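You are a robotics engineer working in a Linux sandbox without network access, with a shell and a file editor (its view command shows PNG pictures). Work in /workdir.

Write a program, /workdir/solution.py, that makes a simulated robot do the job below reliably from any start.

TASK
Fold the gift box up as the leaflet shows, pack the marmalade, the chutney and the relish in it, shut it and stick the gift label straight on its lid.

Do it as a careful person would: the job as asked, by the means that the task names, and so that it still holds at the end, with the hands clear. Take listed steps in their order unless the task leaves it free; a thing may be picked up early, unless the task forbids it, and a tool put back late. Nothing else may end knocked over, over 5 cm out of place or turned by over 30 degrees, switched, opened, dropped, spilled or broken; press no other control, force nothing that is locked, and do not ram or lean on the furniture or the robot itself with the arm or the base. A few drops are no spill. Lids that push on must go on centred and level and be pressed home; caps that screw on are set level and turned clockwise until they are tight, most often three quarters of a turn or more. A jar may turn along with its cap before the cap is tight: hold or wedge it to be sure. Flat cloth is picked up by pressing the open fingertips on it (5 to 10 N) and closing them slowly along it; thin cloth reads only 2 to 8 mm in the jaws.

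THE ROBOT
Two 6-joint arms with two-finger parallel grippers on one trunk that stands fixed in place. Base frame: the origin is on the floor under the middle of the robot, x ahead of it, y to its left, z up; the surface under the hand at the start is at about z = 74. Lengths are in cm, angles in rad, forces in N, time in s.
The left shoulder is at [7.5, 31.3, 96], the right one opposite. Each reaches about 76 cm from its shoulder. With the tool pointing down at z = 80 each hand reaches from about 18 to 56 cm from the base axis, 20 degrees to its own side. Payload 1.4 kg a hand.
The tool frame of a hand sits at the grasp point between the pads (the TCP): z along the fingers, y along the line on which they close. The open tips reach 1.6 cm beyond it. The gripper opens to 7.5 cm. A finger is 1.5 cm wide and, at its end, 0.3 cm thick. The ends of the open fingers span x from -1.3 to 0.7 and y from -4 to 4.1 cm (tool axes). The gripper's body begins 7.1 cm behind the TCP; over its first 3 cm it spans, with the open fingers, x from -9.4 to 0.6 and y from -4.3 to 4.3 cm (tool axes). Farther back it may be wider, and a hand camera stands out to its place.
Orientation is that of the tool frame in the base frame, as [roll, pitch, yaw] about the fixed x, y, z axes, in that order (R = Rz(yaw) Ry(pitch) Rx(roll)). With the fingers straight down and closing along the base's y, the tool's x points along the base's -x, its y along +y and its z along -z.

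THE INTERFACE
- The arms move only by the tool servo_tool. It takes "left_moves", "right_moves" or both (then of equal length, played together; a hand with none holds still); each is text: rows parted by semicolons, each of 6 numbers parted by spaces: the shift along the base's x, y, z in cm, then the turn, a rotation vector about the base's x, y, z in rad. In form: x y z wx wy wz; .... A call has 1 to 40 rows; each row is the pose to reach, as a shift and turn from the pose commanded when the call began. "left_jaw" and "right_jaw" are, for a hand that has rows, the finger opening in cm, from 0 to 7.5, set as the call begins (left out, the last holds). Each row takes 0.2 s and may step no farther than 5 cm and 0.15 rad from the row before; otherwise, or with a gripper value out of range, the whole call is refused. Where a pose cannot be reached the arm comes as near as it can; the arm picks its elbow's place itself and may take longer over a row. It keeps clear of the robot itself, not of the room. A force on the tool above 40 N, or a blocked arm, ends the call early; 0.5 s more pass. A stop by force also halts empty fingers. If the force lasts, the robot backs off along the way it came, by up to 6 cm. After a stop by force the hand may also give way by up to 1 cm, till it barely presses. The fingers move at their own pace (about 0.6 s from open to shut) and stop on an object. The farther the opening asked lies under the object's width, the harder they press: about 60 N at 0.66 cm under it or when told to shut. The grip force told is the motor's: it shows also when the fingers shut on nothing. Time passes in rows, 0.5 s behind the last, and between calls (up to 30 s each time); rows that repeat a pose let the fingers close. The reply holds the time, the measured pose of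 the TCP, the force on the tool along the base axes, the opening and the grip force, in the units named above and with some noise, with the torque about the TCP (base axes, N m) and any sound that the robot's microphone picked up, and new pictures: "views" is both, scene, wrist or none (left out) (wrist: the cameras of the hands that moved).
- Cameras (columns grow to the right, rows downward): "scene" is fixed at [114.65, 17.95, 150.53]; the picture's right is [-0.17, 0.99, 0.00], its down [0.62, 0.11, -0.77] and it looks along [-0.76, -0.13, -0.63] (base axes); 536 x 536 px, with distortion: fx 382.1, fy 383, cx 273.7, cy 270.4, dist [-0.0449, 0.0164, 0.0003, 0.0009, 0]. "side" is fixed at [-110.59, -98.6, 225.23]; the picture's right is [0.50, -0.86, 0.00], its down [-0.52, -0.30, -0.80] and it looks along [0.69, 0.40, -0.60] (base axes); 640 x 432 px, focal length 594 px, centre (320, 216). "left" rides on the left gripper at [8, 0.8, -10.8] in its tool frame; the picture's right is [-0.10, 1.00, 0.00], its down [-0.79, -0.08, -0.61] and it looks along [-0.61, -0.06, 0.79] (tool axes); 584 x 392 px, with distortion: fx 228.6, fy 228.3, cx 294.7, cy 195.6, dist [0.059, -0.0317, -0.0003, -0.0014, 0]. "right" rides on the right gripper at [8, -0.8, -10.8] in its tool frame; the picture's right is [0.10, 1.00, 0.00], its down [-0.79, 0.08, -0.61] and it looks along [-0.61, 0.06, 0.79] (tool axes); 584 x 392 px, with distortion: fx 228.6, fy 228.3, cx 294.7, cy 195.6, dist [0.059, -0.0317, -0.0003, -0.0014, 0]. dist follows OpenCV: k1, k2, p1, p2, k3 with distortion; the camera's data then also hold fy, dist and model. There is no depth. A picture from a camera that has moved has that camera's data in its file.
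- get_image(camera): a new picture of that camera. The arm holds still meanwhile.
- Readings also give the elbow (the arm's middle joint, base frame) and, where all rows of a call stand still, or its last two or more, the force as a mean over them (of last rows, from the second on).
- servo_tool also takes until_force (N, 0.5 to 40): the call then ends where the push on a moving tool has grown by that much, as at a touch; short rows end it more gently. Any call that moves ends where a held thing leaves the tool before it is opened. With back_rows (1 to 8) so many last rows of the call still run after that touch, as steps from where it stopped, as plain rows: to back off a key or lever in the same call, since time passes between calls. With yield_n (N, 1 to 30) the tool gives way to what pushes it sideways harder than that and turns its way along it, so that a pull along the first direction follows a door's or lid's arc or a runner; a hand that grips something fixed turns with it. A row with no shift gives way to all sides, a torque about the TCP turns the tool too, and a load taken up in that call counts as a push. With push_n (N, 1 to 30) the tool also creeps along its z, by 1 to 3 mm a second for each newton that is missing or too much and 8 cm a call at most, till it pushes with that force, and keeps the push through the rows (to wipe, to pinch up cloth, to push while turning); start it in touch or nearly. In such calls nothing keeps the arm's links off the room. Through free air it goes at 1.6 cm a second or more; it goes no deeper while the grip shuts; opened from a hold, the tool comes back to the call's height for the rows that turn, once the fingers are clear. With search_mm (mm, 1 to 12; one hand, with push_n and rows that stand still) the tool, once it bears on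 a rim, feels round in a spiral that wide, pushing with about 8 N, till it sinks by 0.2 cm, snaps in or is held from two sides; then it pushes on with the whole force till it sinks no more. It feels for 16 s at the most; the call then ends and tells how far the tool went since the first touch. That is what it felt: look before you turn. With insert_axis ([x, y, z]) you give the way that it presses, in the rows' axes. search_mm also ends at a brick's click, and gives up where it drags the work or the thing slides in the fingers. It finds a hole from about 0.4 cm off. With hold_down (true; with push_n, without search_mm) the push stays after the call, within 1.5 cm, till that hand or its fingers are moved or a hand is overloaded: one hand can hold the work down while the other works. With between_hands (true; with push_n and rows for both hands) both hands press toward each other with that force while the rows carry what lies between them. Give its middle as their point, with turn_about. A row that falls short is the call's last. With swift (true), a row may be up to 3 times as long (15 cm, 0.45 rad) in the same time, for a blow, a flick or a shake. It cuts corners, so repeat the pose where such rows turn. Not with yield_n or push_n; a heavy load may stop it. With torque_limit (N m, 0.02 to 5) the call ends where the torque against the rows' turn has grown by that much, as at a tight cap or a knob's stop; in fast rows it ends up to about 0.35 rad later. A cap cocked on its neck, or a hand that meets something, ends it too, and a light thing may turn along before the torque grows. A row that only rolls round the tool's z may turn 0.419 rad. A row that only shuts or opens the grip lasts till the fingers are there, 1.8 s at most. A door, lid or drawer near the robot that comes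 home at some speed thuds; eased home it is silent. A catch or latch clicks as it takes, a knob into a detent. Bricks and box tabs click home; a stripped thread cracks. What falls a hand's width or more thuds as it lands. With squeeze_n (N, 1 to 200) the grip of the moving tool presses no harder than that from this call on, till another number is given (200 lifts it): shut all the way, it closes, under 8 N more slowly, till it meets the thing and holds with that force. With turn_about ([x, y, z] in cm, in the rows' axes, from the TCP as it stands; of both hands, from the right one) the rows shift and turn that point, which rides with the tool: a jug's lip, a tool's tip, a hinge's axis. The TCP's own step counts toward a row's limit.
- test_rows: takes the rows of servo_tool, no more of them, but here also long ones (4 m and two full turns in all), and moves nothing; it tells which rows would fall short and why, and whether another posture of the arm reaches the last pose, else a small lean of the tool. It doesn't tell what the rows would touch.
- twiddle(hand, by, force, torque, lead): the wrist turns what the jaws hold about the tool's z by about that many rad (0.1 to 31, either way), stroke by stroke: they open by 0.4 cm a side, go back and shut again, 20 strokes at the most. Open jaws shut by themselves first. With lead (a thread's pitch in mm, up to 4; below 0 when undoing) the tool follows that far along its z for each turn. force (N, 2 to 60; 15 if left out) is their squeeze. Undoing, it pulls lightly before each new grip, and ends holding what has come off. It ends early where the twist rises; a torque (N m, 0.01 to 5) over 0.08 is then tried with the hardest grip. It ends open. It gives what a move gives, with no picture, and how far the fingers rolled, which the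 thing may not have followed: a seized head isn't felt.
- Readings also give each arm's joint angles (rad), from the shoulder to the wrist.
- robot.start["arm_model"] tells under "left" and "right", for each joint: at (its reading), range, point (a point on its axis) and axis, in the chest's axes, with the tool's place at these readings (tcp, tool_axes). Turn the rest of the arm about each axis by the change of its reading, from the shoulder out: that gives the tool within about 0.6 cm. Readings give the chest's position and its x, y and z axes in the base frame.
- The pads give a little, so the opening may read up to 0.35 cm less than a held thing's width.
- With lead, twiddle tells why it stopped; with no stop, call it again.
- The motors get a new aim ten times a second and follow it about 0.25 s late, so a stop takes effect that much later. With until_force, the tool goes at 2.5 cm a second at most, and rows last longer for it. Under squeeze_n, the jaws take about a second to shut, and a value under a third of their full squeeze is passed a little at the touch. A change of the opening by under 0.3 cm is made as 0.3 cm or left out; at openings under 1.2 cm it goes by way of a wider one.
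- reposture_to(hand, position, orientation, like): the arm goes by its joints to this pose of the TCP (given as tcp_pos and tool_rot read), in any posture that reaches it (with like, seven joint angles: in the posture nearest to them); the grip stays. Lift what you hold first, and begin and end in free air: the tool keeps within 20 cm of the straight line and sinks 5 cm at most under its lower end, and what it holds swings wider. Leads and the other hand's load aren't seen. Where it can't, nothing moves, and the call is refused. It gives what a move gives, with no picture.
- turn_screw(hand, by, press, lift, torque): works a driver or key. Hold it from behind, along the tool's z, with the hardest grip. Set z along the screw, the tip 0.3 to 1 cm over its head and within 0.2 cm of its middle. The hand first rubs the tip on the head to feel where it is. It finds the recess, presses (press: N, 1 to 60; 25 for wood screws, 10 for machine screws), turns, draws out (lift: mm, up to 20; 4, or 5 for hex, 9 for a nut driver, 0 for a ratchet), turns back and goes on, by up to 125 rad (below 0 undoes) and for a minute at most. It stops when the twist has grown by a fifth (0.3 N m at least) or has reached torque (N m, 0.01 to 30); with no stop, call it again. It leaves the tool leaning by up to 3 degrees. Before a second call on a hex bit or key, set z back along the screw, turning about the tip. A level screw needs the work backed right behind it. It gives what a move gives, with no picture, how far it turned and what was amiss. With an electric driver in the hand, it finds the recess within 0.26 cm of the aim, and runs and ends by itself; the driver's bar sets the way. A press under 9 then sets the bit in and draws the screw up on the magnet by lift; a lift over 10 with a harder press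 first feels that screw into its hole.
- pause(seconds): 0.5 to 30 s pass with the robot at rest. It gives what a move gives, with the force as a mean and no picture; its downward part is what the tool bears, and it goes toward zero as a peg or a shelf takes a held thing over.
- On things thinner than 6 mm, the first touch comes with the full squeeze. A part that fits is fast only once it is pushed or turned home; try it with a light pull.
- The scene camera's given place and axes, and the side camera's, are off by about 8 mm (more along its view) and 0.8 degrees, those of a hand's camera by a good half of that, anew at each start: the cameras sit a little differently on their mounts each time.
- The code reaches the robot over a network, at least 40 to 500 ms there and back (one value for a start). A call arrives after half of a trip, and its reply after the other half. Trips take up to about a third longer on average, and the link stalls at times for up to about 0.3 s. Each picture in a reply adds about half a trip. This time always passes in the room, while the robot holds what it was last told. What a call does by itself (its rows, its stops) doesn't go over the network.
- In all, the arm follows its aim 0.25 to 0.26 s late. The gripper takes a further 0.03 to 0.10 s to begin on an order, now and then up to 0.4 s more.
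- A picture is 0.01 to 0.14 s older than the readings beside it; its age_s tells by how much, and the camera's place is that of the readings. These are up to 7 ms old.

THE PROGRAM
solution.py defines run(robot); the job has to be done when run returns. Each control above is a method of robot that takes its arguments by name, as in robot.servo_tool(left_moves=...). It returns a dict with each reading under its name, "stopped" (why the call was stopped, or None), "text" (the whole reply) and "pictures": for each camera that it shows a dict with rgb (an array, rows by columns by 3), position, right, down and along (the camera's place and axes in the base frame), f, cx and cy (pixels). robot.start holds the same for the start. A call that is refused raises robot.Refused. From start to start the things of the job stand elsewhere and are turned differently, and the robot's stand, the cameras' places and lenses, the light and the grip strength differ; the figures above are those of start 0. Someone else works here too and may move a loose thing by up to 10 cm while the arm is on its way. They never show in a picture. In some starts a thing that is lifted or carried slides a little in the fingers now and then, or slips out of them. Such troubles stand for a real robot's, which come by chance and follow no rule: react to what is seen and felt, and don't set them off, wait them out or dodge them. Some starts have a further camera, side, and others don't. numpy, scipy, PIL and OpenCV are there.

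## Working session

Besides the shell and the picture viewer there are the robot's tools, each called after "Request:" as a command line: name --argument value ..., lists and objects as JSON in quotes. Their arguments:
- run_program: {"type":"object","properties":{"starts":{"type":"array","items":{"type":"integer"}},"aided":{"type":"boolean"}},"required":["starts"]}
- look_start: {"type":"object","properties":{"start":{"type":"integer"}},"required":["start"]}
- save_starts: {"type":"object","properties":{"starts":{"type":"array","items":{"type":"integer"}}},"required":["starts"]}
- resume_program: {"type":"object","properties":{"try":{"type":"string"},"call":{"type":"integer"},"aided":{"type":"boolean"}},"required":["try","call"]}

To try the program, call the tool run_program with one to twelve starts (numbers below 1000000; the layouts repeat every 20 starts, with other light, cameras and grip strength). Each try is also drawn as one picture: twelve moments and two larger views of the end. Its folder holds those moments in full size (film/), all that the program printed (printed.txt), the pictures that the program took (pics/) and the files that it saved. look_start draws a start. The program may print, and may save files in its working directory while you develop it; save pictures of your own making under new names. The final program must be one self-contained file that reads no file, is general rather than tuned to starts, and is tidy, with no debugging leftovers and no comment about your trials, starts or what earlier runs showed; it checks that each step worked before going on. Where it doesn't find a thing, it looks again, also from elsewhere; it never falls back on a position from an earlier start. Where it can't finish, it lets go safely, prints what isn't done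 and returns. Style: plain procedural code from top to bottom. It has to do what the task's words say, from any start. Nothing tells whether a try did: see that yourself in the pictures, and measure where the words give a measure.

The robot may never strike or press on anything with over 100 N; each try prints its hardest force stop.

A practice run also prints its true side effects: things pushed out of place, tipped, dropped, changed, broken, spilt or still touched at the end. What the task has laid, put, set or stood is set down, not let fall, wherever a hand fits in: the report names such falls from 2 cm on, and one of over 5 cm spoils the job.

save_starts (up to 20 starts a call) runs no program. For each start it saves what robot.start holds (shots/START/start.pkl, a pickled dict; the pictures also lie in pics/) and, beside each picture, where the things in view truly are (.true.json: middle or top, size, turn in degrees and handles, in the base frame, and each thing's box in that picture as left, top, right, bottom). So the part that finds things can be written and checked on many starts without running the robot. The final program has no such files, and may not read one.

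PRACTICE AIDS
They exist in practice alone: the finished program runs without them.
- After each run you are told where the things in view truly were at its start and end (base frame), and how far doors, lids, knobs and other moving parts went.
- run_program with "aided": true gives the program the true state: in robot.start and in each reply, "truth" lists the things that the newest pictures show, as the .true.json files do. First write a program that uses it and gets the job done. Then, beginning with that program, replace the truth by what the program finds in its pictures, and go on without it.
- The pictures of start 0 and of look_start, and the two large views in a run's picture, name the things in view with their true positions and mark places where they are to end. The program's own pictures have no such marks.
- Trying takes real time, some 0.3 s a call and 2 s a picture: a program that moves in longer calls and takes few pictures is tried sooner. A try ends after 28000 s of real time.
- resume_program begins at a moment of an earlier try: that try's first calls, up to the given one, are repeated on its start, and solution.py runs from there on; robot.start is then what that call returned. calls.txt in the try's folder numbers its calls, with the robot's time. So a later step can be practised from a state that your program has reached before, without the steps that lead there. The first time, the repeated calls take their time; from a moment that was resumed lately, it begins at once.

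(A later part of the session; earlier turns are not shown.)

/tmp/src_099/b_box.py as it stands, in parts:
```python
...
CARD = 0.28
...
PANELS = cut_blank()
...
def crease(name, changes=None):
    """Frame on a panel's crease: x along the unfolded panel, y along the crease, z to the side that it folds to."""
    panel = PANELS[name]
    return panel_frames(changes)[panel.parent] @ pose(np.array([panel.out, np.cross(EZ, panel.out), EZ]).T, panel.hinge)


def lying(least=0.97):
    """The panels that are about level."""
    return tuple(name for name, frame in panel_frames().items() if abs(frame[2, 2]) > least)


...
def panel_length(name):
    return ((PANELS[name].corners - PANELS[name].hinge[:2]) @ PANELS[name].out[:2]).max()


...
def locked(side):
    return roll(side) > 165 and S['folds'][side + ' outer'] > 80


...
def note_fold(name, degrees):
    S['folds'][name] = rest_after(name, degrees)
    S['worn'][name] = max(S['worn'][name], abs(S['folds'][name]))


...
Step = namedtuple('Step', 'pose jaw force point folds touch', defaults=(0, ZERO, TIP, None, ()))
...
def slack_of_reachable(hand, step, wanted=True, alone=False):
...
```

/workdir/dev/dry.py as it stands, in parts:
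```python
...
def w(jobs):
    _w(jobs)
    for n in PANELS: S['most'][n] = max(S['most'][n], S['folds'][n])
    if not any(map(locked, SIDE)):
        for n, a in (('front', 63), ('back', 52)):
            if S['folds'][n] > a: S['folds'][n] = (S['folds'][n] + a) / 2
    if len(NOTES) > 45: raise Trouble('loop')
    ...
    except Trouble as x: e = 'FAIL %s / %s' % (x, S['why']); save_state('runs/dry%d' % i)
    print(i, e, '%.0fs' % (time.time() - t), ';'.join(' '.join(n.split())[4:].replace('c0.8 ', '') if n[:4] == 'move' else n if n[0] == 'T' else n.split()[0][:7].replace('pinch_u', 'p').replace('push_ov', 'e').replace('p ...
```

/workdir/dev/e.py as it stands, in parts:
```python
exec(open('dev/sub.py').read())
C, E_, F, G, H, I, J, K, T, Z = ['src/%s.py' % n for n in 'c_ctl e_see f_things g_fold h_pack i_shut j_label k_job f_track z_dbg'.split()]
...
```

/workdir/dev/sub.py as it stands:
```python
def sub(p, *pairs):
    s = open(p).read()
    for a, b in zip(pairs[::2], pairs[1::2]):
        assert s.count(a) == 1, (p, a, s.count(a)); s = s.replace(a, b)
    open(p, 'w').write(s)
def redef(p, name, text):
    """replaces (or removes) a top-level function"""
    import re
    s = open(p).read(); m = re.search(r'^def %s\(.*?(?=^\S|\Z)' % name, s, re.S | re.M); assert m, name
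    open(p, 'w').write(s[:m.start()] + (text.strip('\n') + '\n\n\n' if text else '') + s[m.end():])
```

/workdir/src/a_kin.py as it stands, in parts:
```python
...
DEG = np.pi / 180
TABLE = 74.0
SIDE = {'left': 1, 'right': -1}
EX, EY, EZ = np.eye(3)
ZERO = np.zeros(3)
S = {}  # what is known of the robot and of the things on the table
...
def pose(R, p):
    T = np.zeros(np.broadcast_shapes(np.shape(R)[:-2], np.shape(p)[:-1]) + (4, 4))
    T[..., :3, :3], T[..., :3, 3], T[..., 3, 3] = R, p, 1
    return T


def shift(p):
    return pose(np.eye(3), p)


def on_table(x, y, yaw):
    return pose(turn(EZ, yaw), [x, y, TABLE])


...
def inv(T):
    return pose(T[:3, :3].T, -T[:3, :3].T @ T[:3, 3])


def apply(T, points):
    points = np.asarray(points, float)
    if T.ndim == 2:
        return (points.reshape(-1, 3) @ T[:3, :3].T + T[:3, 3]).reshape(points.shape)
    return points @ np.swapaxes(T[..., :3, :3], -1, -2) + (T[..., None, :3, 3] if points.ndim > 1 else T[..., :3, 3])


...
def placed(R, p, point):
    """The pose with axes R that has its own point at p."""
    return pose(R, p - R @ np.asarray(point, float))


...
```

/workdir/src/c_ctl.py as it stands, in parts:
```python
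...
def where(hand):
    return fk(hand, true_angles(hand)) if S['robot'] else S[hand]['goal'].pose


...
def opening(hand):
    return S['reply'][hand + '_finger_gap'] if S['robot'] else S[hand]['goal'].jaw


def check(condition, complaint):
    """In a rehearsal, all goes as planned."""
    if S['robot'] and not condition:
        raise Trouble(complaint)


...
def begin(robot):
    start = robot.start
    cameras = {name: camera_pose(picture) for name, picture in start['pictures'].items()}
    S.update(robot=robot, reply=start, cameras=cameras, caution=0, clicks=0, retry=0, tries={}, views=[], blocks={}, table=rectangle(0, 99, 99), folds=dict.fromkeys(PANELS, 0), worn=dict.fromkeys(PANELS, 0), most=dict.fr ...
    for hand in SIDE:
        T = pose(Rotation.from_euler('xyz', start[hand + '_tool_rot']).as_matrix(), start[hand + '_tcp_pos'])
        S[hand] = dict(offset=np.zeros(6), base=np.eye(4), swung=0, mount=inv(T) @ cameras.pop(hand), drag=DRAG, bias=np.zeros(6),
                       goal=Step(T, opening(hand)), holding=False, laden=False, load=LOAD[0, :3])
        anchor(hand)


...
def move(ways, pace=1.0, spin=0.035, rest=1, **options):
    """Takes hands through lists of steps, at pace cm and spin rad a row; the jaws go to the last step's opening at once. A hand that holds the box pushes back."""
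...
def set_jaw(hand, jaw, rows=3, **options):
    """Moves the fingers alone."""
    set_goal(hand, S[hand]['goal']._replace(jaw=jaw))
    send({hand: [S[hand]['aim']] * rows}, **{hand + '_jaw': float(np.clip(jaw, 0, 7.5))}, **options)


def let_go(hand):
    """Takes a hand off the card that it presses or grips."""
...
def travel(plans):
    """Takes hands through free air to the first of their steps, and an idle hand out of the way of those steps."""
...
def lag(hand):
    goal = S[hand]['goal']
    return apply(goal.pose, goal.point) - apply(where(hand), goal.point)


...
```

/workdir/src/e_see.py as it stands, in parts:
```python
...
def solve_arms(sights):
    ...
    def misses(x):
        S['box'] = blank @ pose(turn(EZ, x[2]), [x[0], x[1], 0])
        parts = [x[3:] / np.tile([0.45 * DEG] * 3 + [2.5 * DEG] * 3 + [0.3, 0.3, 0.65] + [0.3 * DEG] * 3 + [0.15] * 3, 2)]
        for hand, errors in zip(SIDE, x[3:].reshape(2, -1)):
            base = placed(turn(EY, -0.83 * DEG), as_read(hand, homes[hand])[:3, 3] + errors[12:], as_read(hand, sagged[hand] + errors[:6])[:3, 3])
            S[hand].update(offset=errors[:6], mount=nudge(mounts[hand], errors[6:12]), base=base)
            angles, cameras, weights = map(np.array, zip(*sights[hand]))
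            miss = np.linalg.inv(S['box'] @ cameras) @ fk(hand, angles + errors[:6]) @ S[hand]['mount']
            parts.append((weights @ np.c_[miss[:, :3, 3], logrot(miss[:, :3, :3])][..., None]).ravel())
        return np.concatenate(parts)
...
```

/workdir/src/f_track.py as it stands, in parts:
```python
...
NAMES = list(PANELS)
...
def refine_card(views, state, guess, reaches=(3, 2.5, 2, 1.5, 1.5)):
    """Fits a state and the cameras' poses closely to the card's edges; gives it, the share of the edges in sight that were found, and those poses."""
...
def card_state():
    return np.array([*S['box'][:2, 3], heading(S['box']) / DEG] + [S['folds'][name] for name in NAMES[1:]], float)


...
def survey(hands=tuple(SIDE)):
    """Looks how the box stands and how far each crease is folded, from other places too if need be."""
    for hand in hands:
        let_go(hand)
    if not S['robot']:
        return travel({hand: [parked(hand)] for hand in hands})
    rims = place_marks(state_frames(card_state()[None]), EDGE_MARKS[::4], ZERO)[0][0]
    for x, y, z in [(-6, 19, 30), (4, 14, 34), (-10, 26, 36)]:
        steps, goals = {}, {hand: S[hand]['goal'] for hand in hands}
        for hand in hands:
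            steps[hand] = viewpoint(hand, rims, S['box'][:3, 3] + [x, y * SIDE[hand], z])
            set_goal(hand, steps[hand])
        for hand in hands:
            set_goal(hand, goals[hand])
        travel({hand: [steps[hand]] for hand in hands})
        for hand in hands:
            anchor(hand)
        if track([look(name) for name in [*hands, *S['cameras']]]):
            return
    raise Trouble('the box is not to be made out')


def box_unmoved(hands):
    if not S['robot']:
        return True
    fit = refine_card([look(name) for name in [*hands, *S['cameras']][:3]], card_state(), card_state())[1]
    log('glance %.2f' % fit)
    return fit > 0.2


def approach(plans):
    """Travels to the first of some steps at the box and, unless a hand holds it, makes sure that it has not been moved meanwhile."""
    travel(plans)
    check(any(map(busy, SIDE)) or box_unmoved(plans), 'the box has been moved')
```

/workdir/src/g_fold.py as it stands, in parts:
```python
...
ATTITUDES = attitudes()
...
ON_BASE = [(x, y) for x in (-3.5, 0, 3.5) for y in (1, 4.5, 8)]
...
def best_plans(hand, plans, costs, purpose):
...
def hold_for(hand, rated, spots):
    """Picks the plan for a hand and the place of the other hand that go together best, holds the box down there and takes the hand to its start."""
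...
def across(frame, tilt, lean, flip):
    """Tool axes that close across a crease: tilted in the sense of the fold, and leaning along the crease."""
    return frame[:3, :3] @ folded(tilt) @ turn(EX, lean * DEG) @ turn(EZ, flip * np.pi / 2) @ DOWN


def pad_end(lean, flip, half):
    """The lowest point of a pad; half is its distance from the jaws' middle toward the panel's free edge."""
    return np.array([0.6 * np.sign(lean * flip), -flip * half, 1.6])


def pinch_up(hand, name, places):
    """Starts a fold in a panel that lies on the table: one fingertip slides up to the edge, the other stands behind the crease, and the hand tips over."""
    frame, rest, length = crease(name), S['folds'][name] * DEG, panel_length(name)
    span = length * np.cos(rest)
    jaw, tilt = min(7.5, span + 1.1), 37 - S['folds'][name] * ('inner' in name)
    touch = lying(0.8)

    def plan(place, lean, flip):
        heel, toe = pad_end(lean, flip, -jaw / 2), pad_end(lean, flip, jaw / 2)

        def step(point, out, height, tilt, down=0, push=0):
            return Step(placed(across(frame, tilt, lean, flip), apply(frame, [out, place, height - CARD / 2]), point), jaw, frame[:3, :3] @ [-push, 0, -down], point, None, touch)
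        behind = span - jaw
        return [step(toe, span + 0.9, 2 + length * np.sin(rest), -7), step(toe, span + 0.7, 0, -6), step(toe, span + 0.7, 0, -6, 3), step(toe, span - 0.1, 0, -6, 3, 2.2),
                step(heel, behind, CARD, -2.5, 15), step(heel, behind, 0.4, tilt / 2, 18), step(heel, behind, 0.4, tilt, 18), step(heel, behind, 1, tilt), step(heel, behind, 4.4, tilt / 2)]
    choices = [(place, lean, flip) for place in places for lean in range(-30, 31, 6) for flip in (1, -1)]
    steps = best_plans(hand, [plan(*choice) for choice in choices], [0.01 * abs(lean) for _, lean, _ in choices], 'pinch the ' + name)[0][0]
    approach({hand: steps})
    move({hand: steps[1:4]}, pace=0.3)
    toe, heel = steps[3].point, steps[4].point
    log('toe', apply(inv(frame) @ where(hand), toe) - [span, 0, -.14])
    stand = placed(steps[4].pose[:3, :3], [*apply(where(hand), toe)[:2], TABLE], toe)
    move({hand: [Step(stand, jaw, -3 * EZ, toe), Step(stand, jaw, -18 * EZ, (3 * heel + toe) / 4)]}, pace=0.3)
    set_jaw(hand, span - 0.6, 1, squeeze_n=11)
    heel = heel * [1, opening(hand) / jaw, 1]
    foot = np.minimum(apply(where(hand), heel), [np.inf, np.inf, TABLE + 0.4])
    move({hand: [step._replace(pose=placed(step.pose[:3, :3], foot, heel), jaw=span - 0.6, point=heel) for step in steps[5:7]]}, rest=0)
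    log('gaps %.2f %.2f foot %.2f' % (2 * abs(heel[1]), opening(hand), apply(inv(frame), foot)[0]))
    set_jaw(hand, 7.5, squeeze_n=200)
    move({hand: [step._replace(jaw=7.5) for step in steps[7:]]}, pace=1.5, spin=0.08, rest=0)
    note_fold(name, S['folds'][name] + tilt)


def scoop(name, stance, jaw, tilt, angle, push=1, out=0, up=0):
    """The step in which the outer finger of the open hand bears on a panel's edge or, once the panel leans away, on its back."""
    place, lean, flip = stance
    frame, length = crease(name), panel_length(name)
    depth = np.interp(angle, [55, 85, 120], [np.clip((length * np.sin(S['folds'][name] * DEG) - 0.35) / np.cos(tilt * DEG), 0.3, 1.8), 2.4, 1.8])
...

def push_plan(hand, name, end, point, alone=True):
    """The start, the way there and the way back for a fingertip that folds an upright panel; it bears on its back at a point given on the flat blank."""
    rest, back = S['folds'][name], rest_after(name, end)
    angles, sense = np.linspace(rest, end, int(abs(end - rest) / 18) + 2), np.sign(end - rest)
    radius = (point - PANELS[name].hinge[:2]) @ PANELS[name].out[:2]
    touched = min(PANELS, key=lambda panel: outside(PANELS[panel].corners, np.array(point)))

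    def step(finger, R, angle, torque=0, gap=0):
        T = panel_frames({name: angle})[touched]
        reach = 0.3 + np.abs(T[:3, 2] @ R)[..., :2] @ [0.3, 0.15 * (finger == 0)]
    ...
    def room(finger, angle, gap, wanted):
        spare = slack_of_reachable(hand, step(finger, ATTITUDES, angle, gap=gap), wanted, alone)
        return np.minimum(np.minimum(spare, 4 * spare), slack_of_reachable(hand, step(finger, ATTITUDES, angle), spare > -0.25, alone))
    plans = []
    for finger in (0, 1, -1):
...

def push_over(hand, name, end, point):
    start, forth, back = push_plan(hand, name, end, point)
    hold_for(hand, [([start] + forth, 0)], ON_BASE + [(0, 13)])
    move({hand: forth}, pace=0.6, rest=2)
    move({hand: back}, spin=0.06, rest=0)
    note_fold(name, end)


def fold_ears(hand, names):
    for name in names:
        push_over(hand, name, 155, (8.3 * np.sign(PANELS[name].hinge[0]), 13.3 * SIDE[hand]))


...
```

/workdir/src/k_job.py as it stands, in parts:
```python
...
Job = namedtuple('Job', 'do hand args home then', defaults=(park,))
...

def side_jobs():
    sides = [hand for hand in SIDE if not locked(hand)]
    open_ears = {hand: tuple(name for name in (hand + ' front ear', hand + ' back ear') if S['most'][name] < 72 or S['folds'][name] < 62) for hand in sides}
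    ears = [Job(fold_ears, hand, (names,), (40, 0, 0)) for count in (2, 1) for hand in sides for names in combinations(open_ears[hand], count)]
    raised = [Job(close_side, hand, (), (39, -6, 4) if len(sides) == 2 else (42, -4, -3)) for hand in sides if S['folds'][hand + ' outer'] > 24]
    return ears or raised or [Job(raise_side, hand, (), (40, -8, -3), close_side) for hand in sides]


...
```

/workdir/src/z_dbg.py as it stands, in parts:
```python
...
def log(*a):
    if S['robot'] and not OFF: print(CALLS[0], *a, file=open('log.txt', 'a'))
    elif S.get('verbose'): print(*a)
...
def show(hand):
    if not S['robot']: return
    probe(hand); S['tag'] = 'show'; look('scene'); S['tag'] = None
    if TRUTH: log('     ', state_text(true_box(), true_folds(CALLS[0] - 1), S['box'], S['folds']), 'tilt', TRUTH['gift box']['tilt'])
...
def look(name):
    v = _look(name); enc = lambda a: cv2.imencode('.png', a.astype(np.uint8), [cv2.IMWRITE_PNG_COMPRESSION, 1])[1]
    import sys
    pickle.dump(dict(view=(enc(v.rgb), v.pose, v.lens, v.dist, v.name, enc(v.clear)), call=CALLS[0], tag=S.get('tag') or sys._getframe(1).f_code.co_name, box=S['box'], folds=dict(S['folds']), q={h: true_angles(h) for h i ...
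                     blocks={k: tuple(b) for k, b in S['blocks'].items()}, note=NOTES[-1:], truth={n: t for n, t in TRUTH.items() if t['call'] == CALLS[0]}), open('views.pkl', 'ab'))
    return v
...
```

```bash
cd /workdir && export OMP_NUM_THREADS=1; python3 - <<'E'
exec(open('dev/sub.py').read())
redef('src/f_track.py', 'box_unmoved', '''
def box_unmoved(hands):
    """Tells from a glance whether the box is where it is thought to be; if so, the hands make up for the little that they are off until they travel again."""
    if not S['robot']:
        return True
    views = [look(name) for name in [*hands, *S['cameras']][:3]]
    state, fit, cameras = refine_card(views, card_state(), card_state(), (6, 4, 3, 2, 1.5))
    errors = [S['box'] @ inv(on_table(*state[:3] * [1, 1, DEG])) @ camera @ inv(view.pose) for view, camera in zip(views, cameras)]
    slips = {hand: (error @ where(hand) - where(hand))[:3, 3] * [1, 1, 0] for hand, error in zip(hands, errors)}
    log('glance %.2f' % fit, *[slip[:2] for slip in slips.values()])
    if fit < 0.22 or np.abs(list(slips.values())).max() > 1:
        return False
    for hand in hands:
        S[hand]['base'] = shift(0.85 * slips[hand]) @ S[hand]['base']
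    return True
''')
redef('src/f_track.py', 'approach', '''
def approach(plans):
    travel(plans)
    check(box_unmoved(plans), 'the box has been moved')
''')
sub('src/c_ctl.py', "offset=np.zeros(6), base=np.eye(4),", "offset=np.zeros(6), base=np.eye(4), stand=np.eye(4),",
"""    for hand in hands:
        let_go(hand)
    if not busy""", """    for hand in hands:
        let_go(hand)
        S[hand]['base'] = S[hand]['stand']
    if not busy""")
sub('src/e_see.py', "errors[6:12]), base=base)", "errors[6:12]), base=base, stand=base)")
redef('src/g_fold.py', 'pinch_up', '''
def pinch_up(hand, name, places):
    """Starts a fold in a panel that lies on the table: one fingertip stands before the edge, the other behind the crease; they close, and the hand tips over."""
    frame, rest, length = crease(name), S['folds'][name] * DEG, panel_length(name)
    span = length * np.cos(rest)
    jaw, tilt = min(7.5, span + 1.2), 37 - S['folds'][name] * ('inner' in name)
    touch, gap = lying(0.8), (jaw - span) / 2

    def plan(place, lean, flip):
        heel, toe = pad_end(lean, flip, -jaw / 2), pad_end(lean, flip, jaw / 2)

        def step(point, out, height, tilt, down=0):
            return Step(placed(across(frame, tilt, lean, flip), apply(frame, [out, place, height - CARD / 2]), point), jaw, -down * EZ, point, None, touch)
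        return [step(toe, span + gap + 0.2, 2 + length * np.sin(rest), -4), step(toe, span + gap, 1, -4), step(toe, span + gap, 0, -4), step(toe, span + gap, 0, -4, 5),
                step(heel, -gap, CARD, -2.5, 15), step(heel, -gap, 0.4, tilt / 2, 18), step(heel, -gap, 0.4, tilt, 18), step(heel, -gap, 1, tilt), step(heel, -gap, 4.4, tilt / 2)]
    choices = [(place, lean, flip) for place in places for lean in range(-30, 31, 6) for flip in (1, -1)]
    steps = best_plans(hand, [plan(*choice) for choice in choices], [0.01 * abs(lean) for _, lean, _ in choices], 'pinch the ' + name)[0][0]
    approach({hand: steps})
    miss = ZERO
    for _ in range(4):
        move({hand: [step._replace(pose=shift(miss) @ step.pose) for step in steps[1:4]]}, pace=0.4, rest=0)
        log('toe', -frame[:3, :3].T @ (lag(hand) - miss))
        if abs((lag(hand) - miss) @ frame[:3, 0]) < 0.22:
            break
        miss = miss + 0.8 * (lag(hand) - miss) * [1, 1, 0]
    toe, heel = steps[3].point, steps[4].point
    stand = placed(steps[4].pose[:3, :3], [*apply(where(hand), toe)[:2], TABLE], toe)
    move({hand: [Step(stand, jaw, -20 * EZ, (2 * heel + toe) / 3)]}, pace=0.3)
    set_jaw(hand, span - 0.6, 1, squeeze_n=12)
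    heel = heel * [1, opening(hand) / jaw, 1]
    foot = np.minimum(apply(where(hand), heel), [np.inf, np.inf, TABLE + 0.4])
    move({hand: [step._replace(pose=placed(step.pose[:3, :3], foot, heel), jaw=span - 0.6, point=heel) for step in steps[5:7]]}, rest=0)
    log('gaps %.2f %.2f foot %.2f' % (2 * abs(heel[1]), opening(hand), apply(inv(frame), foot)[0]))
    set_jaw(hand, 7.5, squeeze_n=200)
    move({hand: [step._replace(jaw=7.5) for step in steps[7:]]}, pace=1.5, spin=0.08, rest=0)
    note_fold(name, S['folds'][name] + tilt)
''')
sub('src/g_fold.py', "def push_plan(hand, name, end, point, alone=True):", "def push_plan(hand, name, end, point, alone=True, sways=()):",
"it bears on its back at a point given on the flat blank.", "it bears on its back at a point given on the flat blank. Sways are folds that may give meanwhile.",
"""        return np.minimum(np.minimum(spare, 4 * spare), slack_of_reachable(hand, step(finger, ATTITUDES, angle), spare > -0.25, alone))
""", """        spare, bearing = np.minimum(spare, 4 * spare), step(finger, ATTITUDES, angle)
        for sway in sways or [{}]:
            spare = np.minimum(spare, slack_of_reachable(hand, bearing._replace(folds={name: angle, **sway}), spare > -0.25, alone))
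        return spare
""")
redef('src/g_fold.py', 'push_over', '''
def push_over(hand, name, end, point, sways=()):
    start, forth, back = push_plan(hand, name, end, point, sways=sways)
    hold_for(hand, [([start] + forth, 0)], ON_BASE + [(0, 13)])
    move({hand: forth[:4]}, pace=0.6, rest=0); show(hand)
    move({hand: forth[4:]}, pace=0.6, rest=2); show(hand)
    move({hand: back}, spin=0.06, rest=0)
    note_fold(name, end)
''')
redef('src/g_fold.py', 'fold_ears', '''
def fold_ear(hand, name):
    wall = PANELS[name].parent
    push_over(hand, name, 157, (8.3 * np.sign(PANELS[name].hinge[0]), 13 * SIDE[hand]), [{wall: S['folds'][wall] - 3}, {wall: max(S['most'][wall], 66) + 4}])
''')
redef('src/k_job.py', 'side_jobs', '''
def side_jobs():
    sides = [hand for hand in SIDE if not locked(hand)]
    ears = [Job(fold_ear, hand, (name,), (40, 0, 0)) for hand in sides for name in (hand + ' front ear', hand + ' back ear') if S['most'][name] < 72 or S['folds'][name] < 62]
    raised = [Job(close_side, hand, (), (39, -6, 4) if len(sides) == 2 else (42, -4, -3)) for hand in sides if S['folds'][hand + ' outer'] > 24]
    return ears or raised or [Job(raise_side, hand, (), (40, -8, -3), close_side) for hand in sides]
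''')
E
cat >> dev/dry.py <<'E'
E
python3 - <<'E'
exec(open('/workdir/dev/sub.py').read())
sub('/workdir/dev/dry.py', "    for n in PANELS: S['most'][n]", "    for n in NAMES[1:]: S['folds'][n] = np.float64(S['folds'][n])\n    for n in PANELS: S['most'][n]", ".replace('push_ov', 'e')", ".replace('fold_ea', 'e')")
E
./mk dev/f1.py; (python3 dev/dry.py 0 5 13 > /tmp/a.txt 2>&1 &); python3 dev/dry.py 9 7 10; sleep 10; cat /tmp/a.txt
```

```text
9 OK 36s p.l;p.r;p.l;sweep_o.l;p.l; [34 0 16] n0;raise_b.l;e.l;e.r;e.r; [ 36 -9 -16] n2;e.l;raise_s.l;close_s.l; [40 6 0] n0;raise_s.r;close_s.r;j.l;j.l;j.l;shut_li.l;press_l.l;_label l
7 OK 35s p.l;p.r;p.l;p.r;raise_b.r; [40 -9 -8] n0;sweep_o.l;e.l;e.l;e.r;e.r;raise_s.l;close_s.l; [40 3 0] n0;raise_s.r;close_s.r;j.l;j.l;j.l;shut_li.l;press_l.l; [40 0 16] n1;_label r
10 OK 32s p.l;p.r;p.l;sweep_o.l;p.l;raise_b.l;e.l;e.r;e.r; [40 0 8] n0;e.l; [40 -6 0] n0;raise_s.l;close_s.l;raise_s.r;close_s.r;j.l;j.l;j.l;shut_li.l;press_l.l; [40 0 16] n1;_label r
0 OK 30s p.l;p.r;p.l;raise_b.l; [40 -3 8] n0;p.l;sweep_o.l;e.l;e.r;e.r; [38 -9 0] n2;e.l;raise_s.l;close_s.l;raise_s.r;close_s.r;j.l;j.l;j.l;shut_li.l;press_l.l;_label r
5 OK 36s p.l;p.r;p.l;sweep_o.r;p.l;raise_b.l;e.l;e.r;e.r; [40 0 0] n0;e.l;raise_s.l;close_s.l;raise_s.r;close_s.r;j.l;j.l;j.l;shut_li.l;press_l.l; [40 0 16] n1;_label r
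13 OK 31s p.l;p.r;p.l;sweep_o.l;p.r;raise_b.r;e.l;e.r;e.r;e.l;raise_s.l;close_s.l; [40 6 0] n0;raise_s.r;close_s.r;j.l;j.l; [38 3 0] n0;j.l;shut_li.l;press_l.l; [40 0 16] n1;_label r
```

```bash
cd /workdir && wc -l src/* && cat src/k_job.py
```

```text
   150 src/a_kin.py
   249 src/b_box.py
   262 src/c_ctl.py
    59 src/d_cam.py
   186 src/e_see.py
    70 src/f_things.py
   230 src/f_track.py
   423 src/g_fold.py
    87 src/h_pack.py
   128 src/i_shut.py
    97 src/j_label.py
   165 src/k_job.py
   111 src/z_dbg.py
  2217 total
# ---------------------------------------------------------------- finding room for each job

# What a hand does, with which further arguments, and where the box (x, y, degrees) stands well for the left hand to do it, and what that hand had best be able to do there next.
Job = namedtuple('Job', 'do hand args home then', defaults=(park,))
PLACES = np.mgrid[24:51:2, -24:25:3, -48:49:8].reshape(3, -1).T


def either(do, home, *args):
    return [Job(do, hand, args, home) for hand in SIDE]


def rehearse(caution, *actions):
    """Tells whether there is room for some actions, by going through them in thought."""
    real = dict(S)
    S.update(deepcopy({key: real[key] for key in ('left', 'right', 'folds', 'worn', 'blocks')}), robot=None, caution=caution)
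    try:
        for action in actions:
            action()
        return True
    except Trouble as trouble:
        real['why'] = str(trouble)
        return False
    finally:
        S.clear()
        S.update(real)


def actions(job):
    return partial(job.do, job.hand, *job.args), survey, partial(job.then, job.hand)


def box_room(poses, changes=None):
    """How far the card is from the things about it, for a stack of poses of the box."""
    rims = [apply(frame, np.c_[corners, 0 * corners[:, 0]]) for name, frame in panel_frames({**(changes or {}), 'box': np.eye(4)}).items() for corners in [edge_samples(PANELS[name].corners, 2.5, 0, 0)[0]]]
    points = apply(poses, np.concatenate(rims))
    return np.min([block_distance(block, points).min(-1) for name, block in [*S['blocks'].items(), (None, TRUNK[0])] if name not in JARS or not packed(name)], 0)


def relocate(hand, target):
    if locked(hand) and S['folds']['lid'] < 20:
        carry_box(hand, target)
    else:
        slide_box(target)


def find_place(jobs):
    """A way to move the box to where one of the jobs can be done."""
    here = np.array([*S['box'][:2, 3], heading(S['box']) / DEG])
    places, least = PLACES, min(1, box_room(S['box'][None])[0] - 0.2)
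    for part, room in [(1, 1.5), (0.5, least), (0.25, least), (0.75, least), (0.1, least)]:
        x, y, yaw = (here + part * (places - here)).T
        places = places[box_room(pose(turn(EZ, yaw * DEG), np.c_[x, y, 0 * x + TABLE])) > room]

    def distance(place):
        return np.linalg.norm((places - place) * [1.2, 0.5, 0.25], axis=1)
    hands = sorted(SIDE, key=locked, reverse=True)[:max(1, sum(map(locked, SIDE)))]
    for caution, count in [(0.8, 20), (0.1, 60)] * bool(len(places)):
        costs = np.array([distance(np.multiply(job.home, [1, SIDE[job.hand], SIDE[job.hand]])) + 0.4 * distance(here) for job in jobs])
        for n in range(count):
            row, column = np.unravel_index(costs.argmin(), costs.shape)
            job, target = jobs[row], on_table(*places[column] * [1, 1, DEG])
            costs[row] += 20 * np.exp(-distance(places[column]) / 2)
            if rehearse(caution, partial(note_box, target), survey, *actions(job)):
                for hand in hands:
                    if rehearse(0, partial(relocate, hand, target)):
                        note('move %s c%.1f n%d' % (places[column], caution, n))
                        return partial(relocate, hand, target)


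def next_action(jobs):
    """One of the jobs, or else a move of the box to where one can be done."""
    for job in jobs:
        if rehearse(0, *actions(job)):
            note('%s %s %s' % (job.do.__name__, job.hand[0], short(job.args[0]) if job.args else ''))
            return job[:3], actions(job)[0]
    log('no room:', S['why'])
    if action := find_place(jobs):
        return jobs[0][:2], action
    if any(job.then != park for job in jobs):
        return next_action([job._replace(then=park) for job in jobs])
    raise Trouble('there is no room on the table to go on')


def work(jobs):
    """Takes one step toward getting a job done, and looks at the outcome."""
    key, action = next_action(jobs)
    S['retry'] = S['tries'][key] = S['tries'].get(key, -1) + 1
    check(S['retry'] < 4, 'a step has failed again and again')
    try:
        action()
    except Trouble as trouble:
        note('TROUBLE %s' % trouble)
        for hand in SIDE:
            S[hand]['laden'] = False
    survey()


# ---------------------------------------------------------------- the job

def tried(do):
    return any(key[0] == do and len(key) > 2 for key in S['tries'])


def wall_jobs():
    folds, jobs = S['folds'], []
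    if folds['front'] < 9 + 7 * tried(sweep_over):
        jobs += either(pinch_up, (41, 2, 5), 'front', (-6, -3, 3, 6))
    elif S['most']['front'] < 62:
        jobs += either(sweep_over, (42, 0, -5), 'front', (-6, -3, 3, 6), 148)
    if folds['back'] < 15 and folds['tuck'] < 10 + 6 * tried(raise_back):
        jobs += either(pinch_up, (33, 0, 30), 'tuck', (-5.5, -3, 0, 3, 5.5))
    elif folds['back'] < 15:
        jobs += either(raise_back, (33, 0, 30))
    elif S['most']['back'] < 52:
        jobs += [Job(push_over, hand, ('back', 146, (11, 6 * s)), (38, 0, 15)) for hand, s in SIDE.items()]
    return jobs


def side_jobs():
    sides = [hand for hand in SIDE if not locked(hand)]
    ears = [Job(fold_ear, hand, (name,), (40, 0, 0)) for hand in sides for name in (hand + ' front ear', hand + ' back ear') if S['most'][name] < 72 or S['folds'][name] < 62]
    raised = [Job(close_side, hand, (), (39, -6, 4) if len(sides) == 2 else (42, -4, -3)) for hand in sides if S['folds'][hand + ' outer'] > 24]
    return ears or raised or [Job(raise_side, hand, (), (40, -8, -3), close_side) for hand in sides]


def fold_box():
    while jobs := [Job(pinch_up, hand, (hand + ' inner', (-1, 0, 1)), (34, 0, 0)) for hand in SIDE if roll(hand) < 9 and S['folds']['back'] + S['folds']['front'] < 20]:
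        work(jobs)
    while jobs := wall_jobs() or side_jobs():
        work(jobs)


def pack_jars():
    for name, spot in zip(JARS, [(1, -5.1), (-0.4, 0), (1, 5.1)]):
        while not packed(name):
            work(either(pack_jar, (38, 3, 0), name, spot))


def press_lid(hand):
    start, forth, _ = push_plan(hand, 'lid', 91, (21.5, 0), False)
    approach({hand: [start] + forth})
    move({hand: forth + [forth[-1]._replace(force=-8 * EZ)]}, pace=0.5); show(hand)
    S['folds'].update({'lid': 91, 'tuck': 90})


def shut_box():
    while S['folds']['lid'] < 87:
        work(either(press_lid, (38, 0, 0)) if S['folds']['lid'] + S['folds']['tuck'] > 160 else either(shut_lid, (37, 0, 0)))


def move_label(hand):
    take_label(hand)
    stick_label(hand)


def label_box():
    while not (labelled() if S['robot'] else S.get('stuck')):
        work(either(move_label, (40, 0, -20)))


def main():
    for step in (fold_box, pack_jars, shut_box, label_box):
        step()
```

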